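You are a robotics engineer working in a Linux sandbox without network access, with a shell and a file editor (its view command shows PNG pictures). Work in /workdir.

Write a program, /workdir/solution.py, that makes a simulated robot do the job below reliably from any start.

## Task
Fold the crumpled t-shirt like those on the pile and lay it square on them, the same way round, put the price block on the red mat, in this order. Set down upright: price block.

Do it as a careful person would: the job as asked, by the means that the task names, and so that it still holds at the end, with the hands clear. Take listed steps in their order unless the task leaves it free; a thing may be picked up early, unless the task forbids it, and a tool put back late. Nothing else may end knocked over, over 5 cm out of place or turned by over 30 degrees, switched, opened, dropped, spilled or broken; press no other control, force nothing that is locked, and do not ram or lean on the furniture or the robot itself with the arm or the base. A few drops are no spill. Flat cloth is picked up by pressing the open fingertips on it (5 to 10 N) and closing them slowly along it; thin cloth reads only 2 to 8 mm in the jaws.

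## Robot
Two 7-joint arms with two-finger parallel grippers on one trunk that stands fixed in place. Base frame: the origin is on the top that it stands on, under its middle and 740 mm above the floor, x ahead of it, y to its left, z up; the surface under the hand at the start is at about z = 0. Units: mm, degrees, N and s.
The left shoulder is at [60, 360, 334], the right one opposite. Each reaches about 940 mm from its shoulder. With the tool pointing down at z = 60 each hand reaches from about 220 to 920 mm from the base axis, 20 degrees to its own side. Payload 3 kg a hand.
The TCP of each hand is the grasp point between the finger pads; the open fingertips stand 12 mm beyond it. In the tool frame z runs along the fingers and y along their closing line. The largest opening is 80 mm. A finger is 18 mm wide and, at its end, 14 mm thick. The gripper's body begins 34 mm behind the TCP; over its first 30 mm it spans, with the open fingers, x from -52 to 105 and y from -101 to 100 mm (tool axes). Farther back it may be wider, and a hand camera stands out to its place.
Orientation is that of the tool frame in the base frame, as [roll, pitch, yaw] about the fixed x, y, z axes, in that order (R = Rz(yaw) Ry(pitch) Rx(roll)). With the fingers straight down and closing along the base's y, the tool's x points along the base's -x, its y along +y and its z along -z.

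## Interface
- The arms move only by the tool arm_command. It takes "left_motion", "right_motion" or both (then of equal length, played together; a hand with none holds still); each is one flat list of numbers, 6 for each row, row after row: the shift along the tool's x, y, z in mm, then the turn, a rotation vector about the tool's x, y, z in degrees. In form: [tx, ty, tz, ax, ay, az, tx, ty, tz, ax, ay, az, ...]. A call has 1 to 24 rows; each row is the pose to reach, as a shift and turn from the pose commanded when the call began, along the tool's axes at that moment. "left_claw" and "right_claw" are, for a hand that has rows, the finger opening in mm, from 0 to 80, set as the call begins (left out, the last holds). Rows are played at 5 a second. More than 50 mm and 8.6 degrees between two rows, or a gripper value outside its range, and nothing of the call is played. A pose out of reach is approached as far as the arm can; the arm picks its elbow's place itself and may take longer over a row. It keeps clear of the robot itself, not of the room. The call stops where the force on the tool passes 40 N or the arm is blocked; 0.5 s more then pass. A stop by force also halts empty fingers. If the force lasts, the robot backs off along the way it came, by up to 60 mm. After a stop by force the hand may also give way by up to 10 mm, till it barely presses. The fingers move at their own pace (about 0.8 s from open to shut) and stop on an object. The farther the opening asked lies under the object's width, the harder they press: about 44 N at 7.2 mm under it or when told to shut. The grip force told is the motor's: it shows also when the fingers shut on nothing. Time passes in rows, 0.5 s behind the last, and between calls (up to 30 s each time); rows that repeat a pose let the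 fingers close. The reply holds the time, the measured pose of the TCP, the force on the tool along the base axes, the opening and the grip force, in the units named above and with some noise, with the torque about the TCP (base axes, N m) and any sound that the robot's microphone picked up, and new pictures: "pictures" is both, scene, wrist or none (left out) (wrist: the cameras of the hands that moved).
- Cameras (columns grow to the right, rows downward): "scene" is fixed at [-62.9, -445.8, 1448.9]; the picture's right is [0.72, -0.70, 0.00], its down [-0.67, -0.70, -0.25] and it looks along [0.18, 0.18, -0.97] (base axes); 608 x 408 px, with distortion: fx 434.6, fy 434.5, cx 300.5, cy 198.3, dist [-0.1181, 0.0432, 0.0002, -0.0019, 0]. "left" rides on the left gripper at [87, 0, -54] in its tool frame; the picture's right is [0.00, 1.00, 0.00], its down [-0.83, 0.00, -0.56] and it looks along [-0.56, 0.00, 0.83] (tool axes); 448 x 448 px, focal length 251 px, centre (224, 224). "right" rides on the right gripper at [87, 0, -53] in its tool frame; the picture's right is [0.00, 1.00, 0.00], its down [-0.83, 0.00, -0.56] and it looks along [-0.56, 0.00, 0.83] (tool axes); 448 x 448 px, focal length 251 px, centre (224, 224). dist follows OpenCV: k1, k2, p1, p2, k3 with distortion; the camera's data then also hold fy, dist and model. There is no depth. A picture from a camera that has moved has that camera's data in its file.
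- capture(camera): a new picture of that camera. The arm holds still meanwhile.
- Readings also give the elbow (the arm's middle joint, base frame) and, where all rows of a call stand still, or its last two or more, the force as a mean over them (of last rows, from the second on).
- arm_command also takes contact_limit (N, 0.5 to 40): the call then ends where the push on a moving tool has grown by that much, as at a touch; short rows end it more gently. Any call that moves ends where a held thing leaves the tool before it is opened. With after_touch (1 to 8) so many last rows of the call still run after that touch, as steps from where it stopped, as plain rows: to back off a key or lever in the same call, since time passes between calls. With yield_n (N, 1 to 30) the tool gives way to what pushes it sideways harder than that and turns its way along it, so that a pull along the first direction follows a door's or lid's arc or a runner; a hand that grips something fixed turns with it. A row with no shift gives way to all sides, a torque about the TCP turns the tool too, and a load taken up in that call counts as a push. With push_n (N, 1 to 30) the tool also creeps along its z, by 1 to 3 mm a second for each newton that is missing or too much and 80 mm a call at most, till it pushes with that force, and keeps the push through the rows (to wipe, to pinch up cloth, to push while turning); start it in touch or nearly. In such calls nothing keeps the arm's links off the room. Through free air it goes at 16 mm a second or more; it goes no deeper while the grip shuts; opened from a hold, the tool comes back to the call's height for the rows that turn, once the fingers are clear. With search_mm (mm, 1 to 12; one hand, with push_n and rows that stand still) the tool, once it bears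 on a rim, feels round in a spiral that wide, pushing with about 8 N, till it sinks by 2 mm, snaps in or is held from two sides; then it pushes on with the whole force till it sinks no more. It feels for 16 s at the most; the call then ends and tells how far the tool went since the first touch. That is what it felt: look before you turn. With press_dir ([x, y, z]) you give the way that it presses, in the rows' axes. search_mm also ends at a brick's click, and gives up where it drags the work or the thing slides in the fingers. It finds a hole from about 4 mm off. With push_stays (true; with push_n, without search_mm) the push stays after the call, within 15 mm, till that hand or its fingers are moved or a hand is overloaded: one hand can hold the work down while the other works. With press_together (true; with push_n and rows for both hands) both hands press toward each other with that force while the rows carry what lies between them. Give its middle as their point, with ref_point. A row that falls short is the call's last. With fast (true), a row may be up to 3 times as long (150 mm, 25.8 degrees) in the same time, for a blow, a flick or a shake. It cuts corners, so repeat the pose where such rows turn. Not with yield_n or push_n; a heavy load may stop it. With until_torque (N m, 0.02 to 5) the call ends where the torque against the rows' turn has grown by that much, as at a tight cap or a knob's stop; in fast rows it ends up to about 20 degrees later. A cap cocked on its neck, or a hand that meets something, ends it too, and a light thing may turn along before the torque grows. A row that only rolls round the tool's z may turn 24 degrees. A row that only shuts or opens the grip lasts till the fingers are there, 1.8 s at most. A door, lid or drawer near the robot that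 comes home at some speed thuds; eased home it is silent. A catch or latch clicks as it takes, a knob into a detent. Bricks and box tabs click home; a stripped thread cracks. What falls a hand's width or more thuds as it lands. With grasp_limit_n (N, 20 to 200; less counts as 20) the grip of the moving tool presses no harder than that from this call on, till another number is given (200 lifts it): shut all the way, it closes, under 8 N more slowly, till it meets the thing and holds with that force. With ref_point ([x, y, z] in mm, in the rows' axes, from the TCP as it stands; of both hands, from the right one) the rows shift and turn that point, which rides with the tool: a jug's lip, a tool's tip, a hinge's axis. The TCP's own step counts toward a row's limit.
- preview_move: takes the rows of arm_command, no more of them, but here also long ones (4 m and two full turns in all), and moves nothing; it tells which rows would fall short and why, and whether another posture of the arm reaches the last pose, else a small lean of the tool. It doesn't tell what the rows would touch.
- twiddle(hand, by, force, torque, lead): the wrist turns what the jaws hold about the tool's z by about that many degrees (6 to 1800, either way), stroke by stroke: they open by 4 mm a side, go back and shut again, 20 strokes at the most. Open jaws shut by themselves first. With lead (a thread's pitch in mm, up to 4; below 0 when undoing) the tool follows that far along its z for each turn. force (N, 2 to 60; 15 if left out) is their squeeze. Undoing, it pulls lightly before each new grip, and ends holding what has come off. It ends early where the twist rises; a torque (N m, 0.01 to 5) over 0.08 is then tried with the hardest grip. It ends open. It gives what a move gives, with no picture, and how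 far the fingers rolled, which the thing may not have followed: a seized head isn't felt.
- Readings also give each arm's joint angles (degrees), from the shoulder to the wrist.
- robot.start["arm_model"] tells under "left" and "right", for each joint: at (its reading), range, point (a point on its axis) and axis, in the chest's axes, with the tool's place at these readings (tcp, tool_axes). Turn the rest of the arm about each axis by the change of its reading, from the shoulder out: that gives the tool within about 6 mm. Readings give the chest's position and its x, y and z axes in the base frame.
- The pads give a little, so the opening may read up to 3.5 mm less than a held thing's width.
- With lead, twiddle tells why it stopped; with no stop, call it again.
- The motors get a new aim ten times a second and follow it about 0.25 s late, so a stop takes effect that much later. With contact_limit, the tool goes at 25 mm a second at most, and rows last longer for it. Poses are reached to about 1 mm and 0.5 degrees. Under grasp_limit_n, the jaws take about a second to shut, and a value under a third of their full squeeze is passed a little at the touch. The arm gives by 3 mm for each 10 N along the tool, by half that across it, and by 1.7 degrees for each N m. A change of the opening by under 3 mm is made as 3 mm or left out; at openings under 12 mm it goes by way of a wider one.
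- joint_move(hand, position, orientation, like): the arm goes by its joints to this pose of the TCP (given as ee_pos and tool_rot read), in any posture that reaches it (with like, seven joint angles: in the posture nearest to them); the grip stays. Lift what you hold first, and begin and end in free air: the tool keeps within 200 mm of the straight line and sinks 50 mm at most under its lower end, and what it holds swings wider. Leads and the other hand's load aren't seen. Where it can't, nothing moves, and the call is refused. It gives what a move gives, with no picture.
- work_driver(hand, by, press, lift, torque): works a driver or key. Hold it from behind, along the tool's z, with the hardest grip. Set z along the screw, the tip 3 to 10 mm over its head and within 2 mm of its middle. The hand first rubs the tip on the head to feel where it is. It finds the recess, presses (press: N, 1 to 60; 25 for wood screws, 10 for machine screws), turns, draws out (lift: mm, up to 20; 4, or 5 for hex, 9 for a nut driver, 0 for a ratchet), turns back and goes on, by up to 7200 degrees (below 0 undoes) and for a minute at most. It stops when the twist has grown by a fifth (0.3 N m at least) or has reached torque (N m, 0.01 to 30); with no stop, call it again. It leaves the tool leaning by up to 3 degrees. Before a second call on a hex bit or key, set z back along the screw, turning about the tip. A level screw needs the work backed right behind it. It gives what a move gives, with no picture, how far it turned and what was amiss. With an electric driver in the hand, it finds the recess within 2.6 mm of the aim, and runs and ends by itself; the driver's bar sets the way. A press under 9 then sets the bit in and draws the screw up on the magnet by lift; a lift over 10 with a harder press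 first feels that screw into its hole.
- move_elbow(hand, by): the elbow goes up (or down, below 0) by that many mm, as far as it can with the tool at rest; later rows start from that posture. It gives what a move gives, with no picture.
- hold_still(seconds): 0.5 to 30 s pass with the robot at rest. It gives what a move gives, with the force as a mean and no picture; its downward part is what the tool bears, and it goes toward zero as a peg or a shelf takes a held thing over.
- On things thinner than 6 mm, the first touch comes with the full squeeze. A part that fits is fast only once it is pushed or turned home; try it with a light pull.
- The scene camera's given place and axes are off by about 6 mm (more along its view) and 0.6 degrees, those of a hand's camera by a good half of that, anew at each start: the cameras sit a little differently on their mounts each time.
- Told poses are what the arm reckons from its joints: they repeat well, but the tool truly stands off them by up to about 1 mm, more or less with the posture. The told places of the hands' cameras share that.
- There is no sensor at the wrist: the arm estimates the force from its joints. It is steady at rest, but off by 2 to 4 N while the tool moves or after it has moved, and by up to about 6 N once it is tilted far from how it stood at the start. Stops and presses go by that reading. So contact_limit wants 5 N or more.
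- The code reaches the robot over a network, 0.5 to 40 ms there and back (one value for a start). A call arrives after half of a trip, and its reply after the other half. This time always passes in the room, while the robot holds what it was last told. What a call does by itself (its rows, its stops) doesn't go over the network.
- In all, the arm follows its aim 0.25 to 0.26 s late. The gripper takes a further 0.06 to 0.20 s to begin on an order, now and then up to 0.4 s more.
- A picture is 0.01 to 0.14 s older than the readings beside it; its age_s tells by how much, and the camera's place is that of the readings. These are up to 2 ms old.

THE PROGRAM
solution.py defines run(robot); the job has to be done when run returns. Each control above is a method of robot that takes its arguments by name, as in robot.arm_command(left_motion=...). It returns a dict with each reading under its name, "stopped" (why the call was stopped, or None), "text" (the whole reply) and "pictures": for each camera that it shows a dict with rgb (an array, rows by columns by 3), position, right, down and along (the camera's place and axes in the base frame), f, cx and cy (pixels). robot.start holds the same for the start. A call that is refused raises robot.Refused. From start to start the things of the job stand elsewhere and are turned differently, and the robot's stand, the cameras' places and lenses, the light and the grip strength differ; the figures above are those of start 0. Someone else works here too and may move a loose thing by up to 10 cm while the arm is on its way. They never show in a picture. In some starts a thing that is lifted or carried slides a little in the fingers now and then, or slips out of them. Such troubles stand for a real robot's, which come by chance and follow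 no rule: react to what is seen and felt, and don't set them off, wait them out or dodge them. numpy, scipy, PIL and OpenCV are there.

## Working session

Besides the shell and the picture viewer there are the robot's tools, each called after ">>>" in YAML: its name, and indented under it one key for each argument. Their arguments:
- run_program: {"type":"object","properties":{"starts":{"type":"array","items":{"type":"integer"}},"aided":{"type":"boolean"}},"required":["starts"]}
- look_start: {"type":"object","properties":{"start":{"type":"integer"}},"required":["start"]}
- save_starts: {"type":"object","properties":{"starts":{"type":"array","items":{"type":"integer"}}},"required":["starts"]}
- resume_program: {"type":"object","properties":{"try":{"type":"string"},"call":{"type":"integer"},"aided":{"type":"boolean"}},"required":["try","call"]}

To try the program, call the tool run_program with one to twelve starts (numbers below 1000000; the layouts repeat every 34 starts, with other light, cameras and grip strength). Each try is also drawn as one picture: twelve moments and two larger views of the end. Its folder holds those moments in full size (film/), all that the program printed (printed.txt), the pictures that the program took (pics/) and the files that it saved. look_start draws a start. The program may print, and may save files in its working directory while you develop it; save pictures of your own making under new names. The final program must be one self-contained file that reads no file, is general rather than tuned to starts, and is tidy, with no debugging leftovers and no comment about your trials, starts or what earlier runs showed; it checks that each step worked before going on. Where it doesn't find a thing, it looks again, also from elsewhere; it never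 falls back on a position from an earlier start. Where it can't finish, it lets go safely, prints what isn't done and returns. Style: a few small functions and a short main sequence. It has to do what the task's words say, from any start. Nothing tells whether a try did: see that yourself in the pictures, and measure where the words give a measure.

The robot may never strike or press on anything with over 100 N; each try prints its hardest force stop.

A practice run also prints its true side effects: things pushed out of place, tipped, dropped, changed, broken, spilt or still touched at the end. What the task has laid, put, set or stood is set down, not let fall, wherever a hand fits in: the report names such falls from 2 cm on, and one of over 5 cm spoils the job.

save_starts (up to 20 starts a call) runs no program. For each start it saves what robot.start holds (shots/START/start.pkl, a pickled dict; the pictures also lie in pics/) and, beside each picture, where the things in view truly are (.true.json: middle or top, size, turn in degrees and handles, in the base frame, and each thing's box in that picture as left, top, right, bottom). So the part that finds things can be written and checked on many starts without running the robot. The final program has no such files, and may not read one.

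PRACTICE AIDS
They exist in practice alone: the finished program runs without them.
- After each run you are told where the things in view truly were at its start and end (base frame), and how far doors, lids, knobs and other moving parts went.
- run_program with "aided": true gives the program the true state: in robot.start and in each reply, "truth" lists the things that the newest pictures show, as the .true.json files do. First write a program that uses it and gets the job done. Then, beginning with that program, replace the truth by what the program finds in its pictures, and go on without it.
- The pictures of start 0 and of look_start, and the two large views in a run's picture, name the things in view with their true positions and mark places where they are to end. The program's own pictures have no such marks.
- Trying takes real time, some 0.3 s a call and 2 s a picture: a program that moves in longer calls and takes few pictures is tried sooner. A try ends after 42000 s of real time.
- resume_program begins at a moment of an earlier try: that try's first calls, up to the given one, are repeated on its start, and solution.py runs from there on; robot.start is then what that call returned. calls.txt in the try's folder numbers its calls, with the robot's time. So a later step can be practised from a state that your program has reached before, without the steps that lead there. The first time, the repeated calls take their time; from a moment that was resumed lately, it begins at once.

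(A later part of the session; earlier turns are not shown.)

```bash
cd /workdir; cat dev/a_geo.py
```

```text
"""Fold the crumpled t-shirt, lay it on the pile, and put the price block on the red mat.

A station holds a pose for one hand or both. A hand's pose is (x, y, z, yaw, lean x, lean y): yaw is the heading that its
camera looks toward, the jaws close across it, and the fingers lean from straight down by so many degrees toward x and y.
"""
import re
from contextlib import suppress
from itertools import permutations, product

import cv2
import numpy as np
from numpy.linalg import norm
from scipy import ndimage
from scipy.optimize import least_squares
from scipy.spatial.transform import Rotation

HANDS = ('left', 'right')
SIDE = {'left': 1, 'right': -1}
SHOULDER = {hand: np.array([60.0, 360.0 * SIDE[hand]]) for hand in HANDS}
POLE = np.zeros(2)      # the camera pole on the robot's trunk
TIP = 12                # mm from the TCP to the fingertips
CLOTH = 1.2             # the least opening that shut jaws show with cloth in them
UPPER, FORE = 326.6, 392.8          # lengths of the upper arm and the forearm
KINKS = (14.6, 12.1)                # how far each of them is cranked, in degrees
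# The joint angles to keep within; the second keeps the elbows from reaching far behind the robot.
JOINTS = np.array([(-150, 150), (-52, 90), (-1, 1), (60, 164), (-1, 1), (-20, 170), (-200, 110)]).T
# Balls that enclose a hand, in its tool frame, and the radii of these and of the balls on the wrist and forearm.
HAND = np.array([(0, -68, -67), (0, 68, -67), (82, 0, -60), (0, 0, -67), (0, 0, -135), (0, 0, -215)])
RADII = np.array([40, 40, 35, 42, 52, 62, 62, 55, 58, 66, 80])
# The rim of the gripper's body, where it begins behind the fingers.
BODY = np.array([(x, y, -34) for x in (-45, 0, 45) for y in (-101, -50, 0, 50, 101)] + [(105, y, -34) for y in (-25, 25)])
AHEAD = 675                         # no part of an arm goes farther ahead than this,
ROOM = {'behind': -255}             # nor farther back than this, unless the table itself does
GAP = -166                          # the middle of the gap between the pole and the right arm's foot
TABLE = (740, 1040)                 # the table's depth, and how far to the side it is used
PADS = np.array([0, 31.5, 104.9])           # the finger pads' place before a rightly mounted hand camera
FINGER_ROW = 284        # the hand's own fingers fill a wrist picture from this row on
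# The feet of the pole and of the arms, as circles.
FEET = [((0, 0), 50)] + [((x, y * side), radius) for x, y, radius in ((60, 360, 73), (60, 435, 18), (-20, 360, 84)) for side in (1, -1)]
# Colours, as lowest hue, highest hue and least saturation.
YELLOW, PRINT, WOOD, RED = (36, 65, 0.42), (150, 215, 0.2), (14, 35, 0.22), (345, 372, 0.4)
BLOCK, MAT = (60, 30, 34), (110, 75, 3)     # length, width and height
FLAT = np.array([437, 322])                 # the flat shirt with its collar, without its sleeves
STRIP = 425                                 # the length of the shirt with both sides folded in
# Directions to tow the folded shirt in, counted from its collar; how ill it keeps its shape in each;
# and how far to the left of its middle its drag then acts.
PULLS = (-180, -152, -140, -120, -87, -70, 0, 70, 87, 120, 135, 152, 180)
HARM = (20, 0, 9, 25, 25, 110, 300, 110, 45, 45, 5, 0, 20)
DRAG = (3, 12, 12, 2, -2, -2, 0, 2, 2, 0, -8, -3, 3)
RIM = np.array([p for p in product(np.linspace(-0.5, 0.5, 9), repeat=2) if max(map(abs, p)) == 0.5])


class Failed(Exception):
    """A step did not work."""


# ---------------------------------------------------------------- geometry

def first(option):
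    return option[0]


def way(angle):
    return np.array([np.cos(np.radians(angle)), np.sin(np.radians(angle))])


def heading(vector):
    return np.degrees(np.arctan2(vector[1], vector[0]))


def wrap(angle):
    return (angle + 180) % 360 - 180


class Frame:
    """Axes on the table: s runs toward the heading `angle`, t to the left of it."""

    def __init__(self, origin, angle):
        self.origin, self.angle = np.array(origin, float), angle
        self.axes = np.array([way(angle), way(angle + 90)])

    def at(self, s, t=0.0):
        return self.origin + np.array([s, t]) @ self.axes

    def of(self, points):
        return (points - self.origin) @ self.axes.T


def route(start, goal, bend=None, count=8):
    """Frames from one frame to another, on a curve that leans toward the place `bend`."""
    bend = (start.origin + goal.origin) / 2 if bend is None else bend
    return [Frame((1 - k) ** 2 * start.origin + 2 * k * (1 - k) * bend + k ** 2 * goal.origin,
                  start.angle + k * wrap(goal.angle - start.angle)) for k in np.linspace(0, 1, count)]


def cramp(places, least):
    """How much nearer than `least` these places for a hand are to the pole or an arm's foot."""
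    return np.maximum(least - norm(np.array(places)[:, None] - [POLE, *SHOULDER.values()], axis=2), 0).sum()


def rotation(pose):
    upright = Rotation.from_euler('xz', pose[..., [3, 3]] * [0, 1] + 180, degrees=True)
    return Rotation.from_rotvec(pose[..., [5, 4, 4]] * [1, -1, 0], degrees=True) * upright


def shifted(station, by):
    return {hand: pose + np.r_[by, 0, 0, 0] for hand, pose in station.items()}


def raised(station, by):
    return shifted(station, (0, 0, by))


def backed(pose, by):
    """The pose drawn back along the fingers."""
    return pose - np.r_[rotation(pose).apply([0, 0, by]), 0, 0, 0]


def apart(a, b):
    """How far two poses are apart, counted in steps of 12 mm or 4 degrees."""
    return max(norm(a[:3] - b[:3]) / 12, np.degrees((rotation(a).inv() * rotation(b)).magnitude()) / 4)


def wrist_turn(hand, xy, yaw):
    """The yaw equal to `yaw` that lies nearest the middle of the wrist's range at xy."""
    middle = heading(xy - SHOULDER[hand]) - 45 * SIDE[hand]
    return middle + wrap(yaw - middle)


def ring(point, centre, least, most=np.inf):
    """The nearest place to `point` that is between least and most from `centre`."""
    distance = norm(point - centre) + 1e-9
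    return centre + (point - centre) * np.clip(distance, least, most) / distance


def skeleton(hand, poses):
    """For each pose, roughly: the joint angles with the elbow straight up, and the middles of the arm's balls."""
    tool, shoulder = rotation(poses).as_matrix(), np.r_[SHOULDER[hand], 334]
    balls = poses[:, None, :3] + HAND @ tool.transpose(0, 2, 1)
    top = poses[:, :3] - 207 * tool[:, :, 2] - shoulder
    turn = heading(top.T)
    pitch = heading([-tool[:, 2, 2], (tool[:, :2, 2].T * way(turn)).sum(axis=0)])
    wrist = np.array([norm(top[:, :2], axis=1), top[:, 2]]) - 88 * way(pitch)
    reach = np.clip(norm(wrist, axis=0), 100, 715)
    lift = heading(wrist) + np.degrees(np.arccos((UPPER ** 2 + reach ** 2 - FORE ** 2) / (2 * UPPER * reach)))
    bend = np.degrees(np.arccos((reach ** 2 - UPPER ** 2 - FORE ** 2) / (2 * UPPER * FORE))) + sum(KINKS) + reach - norm(wrist, axis=0)
    tilt, elbow = 90 - KINKS[0] - lift, UPPER * way(lift)
    arm = []
    for part, inward in ((0, 0), (0.05, 70), (0.3, 35), (0.6, 0), (1, 0)):
        out, up = wrist + part * (elbow - wrist)
        arm.append(shoulder + np.r_[out * way(turn) + inward * way(turn - 90 * SIDE[hand]), [up]].T)
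    joints = [-SIDE[hand] * turn, tilt, 0 * turn, bend, 0 * turn, 180 - pitch - tilt - bend, SIDE[hand] * (poses[:, 3] - turn)]
    return np.transpose(joints), np.hstack([balls, np.stack(arm, axis=1)])


def faults(poses, pile=None):
    """For rows of poses: how far, in mm, the arms would pass each of their limits or cut into each other or what is round them."""
    parts, bodies = [], []
    for hand, rows in poses.items():
        joints, balls = skeleton(hand, np.atleast_2d(rows))
        parts += [2.5 * abs(joints - np.clip(joints, *JOINTS)), 3 * (RADII + 15 - balls[..., 2]), 3 * (RADII + balls[..., 0] - AHEAD),
                  RADII - balls[..., 0] + ROOM['behind'], RADII + 35 - norm(balls[..., :2] - POLE, axis=-1)]
        parts += [np.minimum(RADII + (80 if owner == hand else 94) - norm(balls[..., :2] - foot, axis=-1), 430 - balls[..., 2])
                  for owner, foot in SHOULDER.items()]
        if pile:
            parts.append(3 * (RADII + 10 - norm(np.maximum([pile.gap(balls[..., :2]), balls[..., 2] - pile.top - 9], 0), axis=0)))
        bodies.append(balls)
    if len(bodies) == 2:
        parts.append((RADII[:, None] + RADII + 35 - norm(bodies[0][:, :, None] - bodies[1][:, None], axis=-1)).max(axis=2))
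    return np.maximum(np.hstack(parts), 0)


def strain(poses, pile=None):
    return norm(faults(poses, pile), axis=1).max()


def eased(stations, level=0, pile=None, steady=1):
    """The stations with the hands leaned as little and as evenly as frees them of strain.

    At the first `level` stations no lean along a closing line is added, so that both fingertips still reach the table.
    The more `steady`, the less the lean across that line changes; such a change twists the cloth in the jaws.
    """
    plain = np.array([list(station.values()) for station in stations])
    axes = np.stack([way(plain[..., 3] + quarter) for quarter in (0, 90)])
    axes[1, :, :level] = 0

    def posed(leans):
        added = np.einsum('...sha,axsh->...shx', leans, axes)
        return plain + np.concatenate([np.zeros(added.shape[:-1] + (4,)), added], axis=-1)

    def misfits(rows):
        leans = rows.reshape(len(rows), len(plain), -1, 2)
        poses = posed(leans).reshape(-1, *plain.shape[1:])
        parts = faults(dict(zip(stations[0], poses.transpose(1, 0, 2))), pile), leans * [0.5, 1.2], np.diff(leans, axis=1) * [steady, 1]
        return np.hstack([part.reshape(len(rows), -1) for part in parts])

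    size = 2 * plain[..., 0].size
    best = least_squares(lambda x: misfits(x[None])[0], np.zeros(size), lambda x: (misfits(x + np.eye(size)) - misfits(x[None])).T,
                         bounds=(-42, 42), x_scale=10, ftol=0.003, max_nfev=15).x
    return [dict(zip(stations[0], poses)) for poses in posed(best.reshape(len(plain), -1, 2))]


def leaned(station):
    return eased([station])[0]


def divided(stations, step):
    """Rows through the stations (each a pose for every hand), at most `step` mm and 8 degrees apart."""
    rows = []
    for a, b in zip(stations, stations[1:]):
        count = max(max(norm(b[h][:3] - a[h][:3]) / step, norm(b[h][3:] - a[h][3:]) / 7.5, 1) for h in b)
        count = int(np.ceil(count))
        rows += [{h: a[h] + (b[h] - a[h]) * i / count for h in b} for i in range(1, count + 1)]
    return rows


def swing(hand, start, goal):
    """Poses on the way that a hand takes round its shoulder when the arm goes by its joints."""
    ends = [pose[:2] - SHOULDER[hand] for pose in (start, goal)]
    poses = np.linspace(start, goal, 16)
    poses[:, :2] = SHOULDER[hand] + (np.linspace(*map(norm, ends), 16) * way(np.linspace(*map(heading, ends), 16))).T
    return poses


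def stops(hand, start, goal):
    """The poses that take a hand to the goal. An arc that is wide, or bulges toward a wall ahead, is cut into smaller ones."""
    arc = swing(hand, start, goal)
    fronts = (skeleton(hand, arc)[1][..., 0] + RADII).max(axis=1)
    bulge = fronts - max(fronts[0], fronts[-1], AHEAD - 50)
    if bulge.max() < 12 and norm(arc[8, :2] - (start[:2] + goal[:2]) / 2) < 180 or norm(start[:2] - goal[:2]) < 120:
        return [goal]
    middle = leaned({hand: arc[8] - [max(bulge[8], 0), 0, 0, 0, 0, 0]})[hand]
    return stops(hand, start, middle) + stops(hand, middle, goal)


def rest(hand):
    return np.array([330, 640 * SIDE[hand], 480, -90 * SIDE[hand], 0, 15 * SIDE[hand]], float)


def over(station, by=100):
    """The station raised, its hands drawn away from each other, from the pole and from the other arm's foot."""
    station = raised(station, by)
    middle, spread = np.mean([pose[:2] for pose in station.values()], axis=0), 100 * (len(station) - 1)
    for _, (hand, pose) in product(range(3), station.items()):
        pose[:2] = ring(ring(ring(pose[:2], middle, spread), SHOULDER[hand] * [1, -1], 300), POLE, 215)
    return leaned(station)


# ---------------------------------------------------------------- the arms

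class Arms:
    def __init__(self, robot):
        self.robot, self.reading, self.claws = robot, robot.start, {}
        self.mounts = {hand: mount_error(robot.start['pictures'][hand]) for hand in HANDS}

    def shots(self, hands=HANDS):
        """A picture from each of the hands, with its camera's place put right."""
        pictures = [self.robot.capture(camera=hand)['pictures'][hand] for hand in hands]
        return [{**p, 'position': p['position'] + self.mounts[hand] @ np.array([p['right'], p['down'], p['along']])}
                for hand, p in zip(hands, pictures)]

    def pose(self, hand):
        turn = Rotation.from_euler('xyz', self.reading[hand + '_tool_rot'], degrees=True)
        fingers = turn.apply([0, 0, 1])
        lean = way(heading(fingers)) * np.degrees(np.arccos(np.clip(-fingers[2], -1, 1)))
        upright = Rotation.from_rotvec([-lean[1], lean[0], 0], degrees=True) * turn
        place = np.array(self.reading[hand + '_ee_pos'], float)
        return np.r_[place, wrist_turn(hand, place[:2], heading(upright.apply([-1, 0, 0]))), lean]

    def poses(self, hands=HANDS):
        return {hand: self.pose(hand) for hand in hands}

    def opening(self, hand):
        return self.reading[hand + '_opening']

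    def shut(self):
        return [hand for hand in HANDS if self.claws.get(hand + '_claw') == 0]

    def holds(self, hand):
        return hand in self.shut() and self.opening(hand) >= CLOTH

    def motions(self, rows):
        """The rows as arm_command takes them: shifts and turns along the tools' present axes."""
        result = {}
        for hand, now in self.poses(rows[0]).items():
            back = rotation(now).inv()
            shifts = back.apply([row[hand][:3] - now[:3] for row in rows])
            turns = np.array([(back * rotation(row[hand])).as_rotvec(degrees=True) for row in rows])
            for last, turn in zip(turns, turns[1:]):
                if norm(turn - last) > 180:
                    turn -= 360 * turn / norm(turn)
            result[hand + '_motion'] = np.hstack([shifts, turns]).ravel().tolist()
        return result

    def shortfall(self, stations):
        """How far the arms would fall short of the stations, in mm or in thirds of a degree."""
        some = [stations[i] for i in np.unique(np.linspace(0, len(stations) - 1, 24).round().astype(int))]
        text = self.robot.preview_move(**self.motions(some))['text']
        misses = [max(float(mm), 3 * float(turn), 1) for mm, turn in re.findall(r'short by ([\d.]+) mm and ([\d.]+)', text)]
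        return max(misses, default=np.inf) if 'short' in text else 0

    def play(self, rows, claw=None, **options):
        """Play the rows; tell whether the hands got to the last one."""
        claws = {} if claw is None else {
            hand + '_claw': float(min(width, 80)) for hand, width in zip(rows[0], np.broadcast_to(claw, len(rows[0])))}
        self.claws.update(claws)
        for start in range(0, len(rows), 24):
            part = rows[start:start + 24]
            self.reading = self.robot.arm_command(**self.motions(part), **claws, **options)
            if self.reading['stopped'] or any(apart(self.pose(h), pose) > 1 for h, pose in part[-1].items()):
                return False
        return True

    def move(self, stations, step=45, **options):
        if not self.play(divided([self.poses(stations[0])] + stations, step), **options):
            raise Failed('an arm did not get there: %s' % (self.reading['stopped'] or 'out of reach'))

    def travel(self, goal):
        """Take the hands to the goal one at a time, by their joints. One that has no goal, or is in the way, goes to rest."""
        goal = {hand: goal.get(hand, rest(hand)) for hand in HANDS}
        orders = [[(a, a_to), (b, b_to), (b, goal[b]), (a, goal[a])] for a, b in permutations(HANDS)
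                  for a_to, b_to in ((goal[a], goal[b]), (rest(a), goal[b]), (rest(a), rest(b)))]
        for order in sorted(orders, key=self.crowding):
            with suppress(self.robot.Refused):
                if all(self.reach(hand, pose) for hand, pose in order):
                    return
        raise Failed('there is no free way for the arms')

    def draw_in(self):
        """Bring a hand that is far out in toward its shoulder, so that it sweeps no wide arc."""
        for hand, pose in self.poses().items():
            if norm(pose[:2] - SHOULDER[hand]) > 480:
                with suppress(self.robot.Refused):
                    self.reach(hand, np.r_[ring(pose[:2], SHOULDER[hand], 0, 430), max(pose[2], 400), pose[3], 0, 0])

    def crowding(self, order):
        now, total = self.poses(), 0
        for hand, pose in order:
            if abs(pose - now[hand]).max() > 3:
                legs = [now[hand], *stops(hand, now[hand], pose)]
                arc = np.vstack([swing(hand, *leg) for leg in zip(legs, legs[1:])])
                total += 5 + strain({**{h: np.tile(p, (len(arc), 1)) for h, p in now.items()}, hand: arc})
            now[hand] = pose
        return total

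    def reach(self, hand, pose):
        """Go to the pose by the joints; tell whether the hand got there."""
        for stop in stops(hand, self.pose(hand), pose):
            if abs(stop - self.pose(hand)).max() > 3:
                self.reading = self.robot.joint_move(
                    hand=hand, position=stop[:3].tolist(), orientation=rotation(stop).as_euler('xyz', degrees=True).tolist(),
                    like=skeleton(hand, stop[None])[0][0].tolist())
                if 'force' in (self.reading['stopped'] or ''):
                    raise Failed('the %s arm has met something' % hand)
        return abs(pose - self.pose(hand)).max() < 8

    def jaws(self, hands, width, **options):
        self.play([self.poses(hands)], claw=width, **options)

    def let_go(self):
        """Lower what a hand still holds until it touches, open the jaws and lift the hands."""
        holding = list(filter(self.holds, HANDS))
        for z, options in ((140, {}), (20, {'contact_limit': 8})) if holding else ():
            now = self.poses(holding)
            low = leaned({hand: np.r_[pose[:2], min(pose[2], z), pose[3:]] for hand, pose in now.items()})
            self.play(divided([now, low], 30), **options)
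        low = {hand: pose for hand, pose in self.poses().items() if pose[2] < 200}
        if low:
            self.play([raised(low, 3)] * 4 + [raised(low, 35)], claw=[self.opening(hand) + 20 for hand in low])
            self.play(divided([self.poses(low), over(low)], 35), claw=80)
        self.jaws(HANDS, 80)

    def start_on(self, ways):
        """Hover over the start of the easiest of the ways that the arms can follow, and return its stations."""
        least, best = 8.5, None
        for _, stations in sorted(ways, key=first)[:6]:
            with suppress(Failed):
                self.travel(over(stations[0]))
                short = self.shortfall(stations + [over(stations[-1])])
                if short == 0:
                    return stations
                if short < least:
                    least, best = short, stations
        if best is None:
            raise Failed('the arms cannot reach there')
        self.travel(over(best[0]))
        return best


def ways_along(tracks, pile, level=1, steady=1, most=70):
    """The ways to share out tracks among the hands; each is a measure of its effort and a list of stations.

    A track is a list of (x, y, z, closing direction, lean toward it). At its first `level` points both fingertips touch down.
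    No way strains the arms more than `most`.
    """
    options = []
    for hands, flips in product(permutations(HANDS, len(tracks)), product((90, -90), repeat=len(tracks))):
        yaws = [wrist_turn(h, t[0][:2], t[0][3] + flip) - t[0][3] for h, t, flip in zip(hands, tracks, flips)]
        stations = eased([{h: np.r_[p[:3], p[3] + yaw, p[4] * way(p[3])] for h, p, yaw in zip(hands, points, yaws)}
                          for points in zip(*tracks)], level, pile, steady)
        rows = divided([over(stations[0])] + stations + [over(stations[-1])], 30)
        rows = {hand: np.array([row[hand] for row in rows]) for hand in hands}
        worst = strain(rows, pile)
        effort = worst + sum(norm(stations[0][h][4:]) + norm(rows[h][:, 4:], axis=1).max()
                             + 0.04 * norm(rows[h][0, :2] - SHOULDER[h]) for h in hands) / 2
        options.append((effort, worst, stations))
    log('  ways', [(list(o[2][0])[0][0], round(o[0]), round(o[1])) for o in sorted(options, key=first)[:3]], why(min(options, key=first)[2], pile))
    return [(effort, stations) for effort, worst, stations in options if worst < most]
```

```bash
cd /workdir; cat dev/b_see.py
```

```text
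# ---------------------------------------------------------------- seeing

def balanced(picture):
    """The picture's colours as floats, with the grey of the table made neutral."""
    rgb = picture['rgb'].astype(np.float32) + 1
    grey = rgb[:FINGER_ROW][(rgb.min(2) > 0.75 * rgb.max(2))[:FINGER_ROW]]
    white = np.median(grey, axis=0) if len(grey) > 2000 else np.ones(3, np.float32)
    return rgb * (white.mean() / white / 256)


def project(picture, points):
    offset = points - np.array(picture['position'])
    depth = np.maximum(offset @ np.array(picture['along']), 1e-3)
    return [(picture['f'] * (offset @ np.array(picture[axis])) / depth + picture[centre]).astype(np.float32)
            for axis, centre in (('right', 'cx'), ('down', 'cy'))]


def mount_error(picture):
    """How far a hand's camera sits from its told place, along its own axes, going by the pads of the open jaws."""
    light = np.log(5 + cv2.GaussianBlur(picture['rgb'].astype(np.float32).mean(axis=2), None, 0.8))
    pads = []
    for half in (light, light[:, ::-1]):
        tip, face = np.clip(-np.gradient(half, axis=0), -0.2, 0.2), np.clip(np.gradient(half, axis=1), -0.2, 0.2)
        fit = sum(tip[282:322, 105 - k:150 - k] + face[283 + k:323 + k, 105:150] for k in range(10, 27))
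        pads.append(np.add(np.unravel_index(cv2.GaussianBlur(fit, None, 1).argmax(), fit.shape), (282, 105)) - 223.5)
    (row_a, column_a), (row_b, column_b) = pads
    seen = np.array([column_a - column_b, row_a + row_b, 2 * picture['f']]) * 40 / -(column_a + column_b)
    return (PADS - seen) * (norm(PADS - seen) < 12)


class Plan:
    """Wrist pictures laid flat on a grid round `centre`, each cell from the camera that sees it most steeply."""

    def __init__(self, pictures, centre, half, cell=2.0, z=3.0):
        self.cell, self.pictures = cell, pictures
        axes = [np.arange(-extent, extent, cell) for extent in np.broadcast_to(half, 2)]
        self.xy = np.stack(np.meshgrid(*axes, indexing='ij'), axis=-1) + centre
        self.rgb, least = np.zeros(self.xy.shape[:2] + (3,), np.float32), np.full(self.xy.shape[:2], np.inf)
        for picture in pictures:
            rgb, seen = self.laid(picture, balanced(picture), z)
            slant = norm(self.xy - picture['position'][:2], axis=2) / picture['position'][2]
            better = seen & (slant < least)
            self.rgb[better], least[better] = rgb[better], slant[better]
        self.seen = np.isfinite(least)
        self.hue, self.saturation, self.value = cv2.split(cv2.cvtColor(self.rgb, cv2.COLOR_RGB2HSV))

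    def laid(self, picture, image, z):
        u, v = project(picture, np.dstack([self.xy, np.broadcast_to(z, self.xy.shape[:2])]))
        return cv2.remap(image, u, v, cv2.INTER_LINEAR), (u > 0) & (u < image.shape[1] - 1) & (v > 0) & (v < FINGER_ROW)

    def colour(self, low, high, saturation):
        return ((self.hue - low) % 360 < high - low) & (self.saturation > saturation) & (self.value > 0.05)

    def printed(self):
        return self.colour(*PRINT)

    def cloth(self):
        yellow = self.colour(*YELLOW)
        near = ndimage.distance_transform_edt(~yellow) * self.cell < 25
        return ndimage.binary_fill_holes(ndimage.binary_closing(yellow | (self.printed() & near)))

    def blobs(self, mask, least):
        """The mask's connected parts of at least `least` square mm, largest first."""
        labels, count = ndimage.label(ndimage.binary_opening(mask))
        parts = sorted((labels == k for k in range(1, count + 1)), key=np.sum, reverse=True)
        return [part for part in parts if part.sum() * self.cell ** 2 >= least]

    def nearest(self, mask, place, least):
        """The part of the mask, of at least `least` square mm, whose middle is nearest to `place`."""
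        parts = self.blobs(mask, least)
        if not parts:
            raise Failed('it is not where it was seen before')
        return min(parts, key=lambda part: norm(self.xy[part].mean(axis=0) - place))

    def heights(self, top=90):
        """The height of every cell, from the parallax between the first two pictures."""
        greys = [np.log(balanced(picture)[:, :, :2].mean(axis=2)) for picture in self.pictures[:2]]
        fine = [np.tanh(12 * (cv2.GaussianBlur(g, None, 0.7) - cv2.GaussianBlur(g, None, 3))) for g in greys]
        levels, window, scores = np.arange(-6.0, top, 1.5), 5 / self.cell, []
        for z in levels:
            a, b = (self.laid(picture, image, z)[0] for picture, image in zip(self.pictures, fine))
            ab, aa, bb = (cv2.GaussianBlur(term, None, window) for term in (a * b, a * a, b * b))
            scores.append(ab / np.sqrt(aa * bb + 1e-6))
        return ndimage.median_filter(levels[np.argmax(scores, axis=0)], 3)

    def lobes(self, mask):
        """The parts that stick out of the mask's rounded bulk."""
        core = ndimage.distance_transform_edt(mask) * self.cell >= 50
        beyond = ndimage.distance_transform_edt(~core) * self.cell - 50
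        return [(part, self.xy[part & (beyond > beyond[part].max() / 2)].mean(axis=0))
                for part in self.blobs(mask & (beyond > 4), 300)]


def front_edge(pictures):
    """How far ahead the table ends: where the colour changes most along a line across it."""
    plan = Plan(pictures, (530, 0), (210, 200), z=0)
    steps = norm(np.median(np.diff(np.log(cv2.GaussianBlur(plan.rgb, None, 1) + 0.02), axis=0), axis=1), axis=1)
    log('front', [(plan.xy[i, 0, 0] + 1, round(float(steps[i]), 3)) for i in np.argsort(-steps) if steps[i] == steps[max(0, i - 6):i + 7].max()][:3])
    return plan.xy[steps.argmax(), 0, 0] + 1


def box(points):
    """The smallest rectangle round the points: a frame at its middle along its longer side, its length and width."""
    centre, size, angle = cv2.minAreaRect(points.astype(np.float32))
    return Frame(centre, angle + 90 * (size[1] > size[0])), max(size), min(size)


def hem_frame(points, angle, depth, cell=2.0):
    """A frame in the middle of the cloth's square end, facing about `angle`; its width, and how square it is."""
    best = None
    for turn in np.arange(-40, 40.5, 0.5):
        frame = Frame((0, 0), angle + turn)
        st = frame.of(points)
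        start = np.partition(st[:, 0], 20)[20]
        across = st[st[:, 0] < start + depth, 1]
        low, high = np.percentile(across, [0.3, 99.7])
        fill = len(across) * cell ** 2 / (depth * (high - low + 2 * cell))
        if best is None or fill > best[2]:
            best = Frame(frame.at(start, (low + high) / 2), frame.angle), high - low + 2 * cell, fill
    return best


def edge(st, along, at, sign, band=10):
    """How far the points st reach toward `sign` across the axis `along`, at the place `at` on that axis."""
    near = st[abs(st[:, along] - at) < band, 1 - along]
    if not len(near):
        raise Failed('the shirt does not lie as expected')
    return sign * (np.percentile(sign * near, 99.5) + 1)
```

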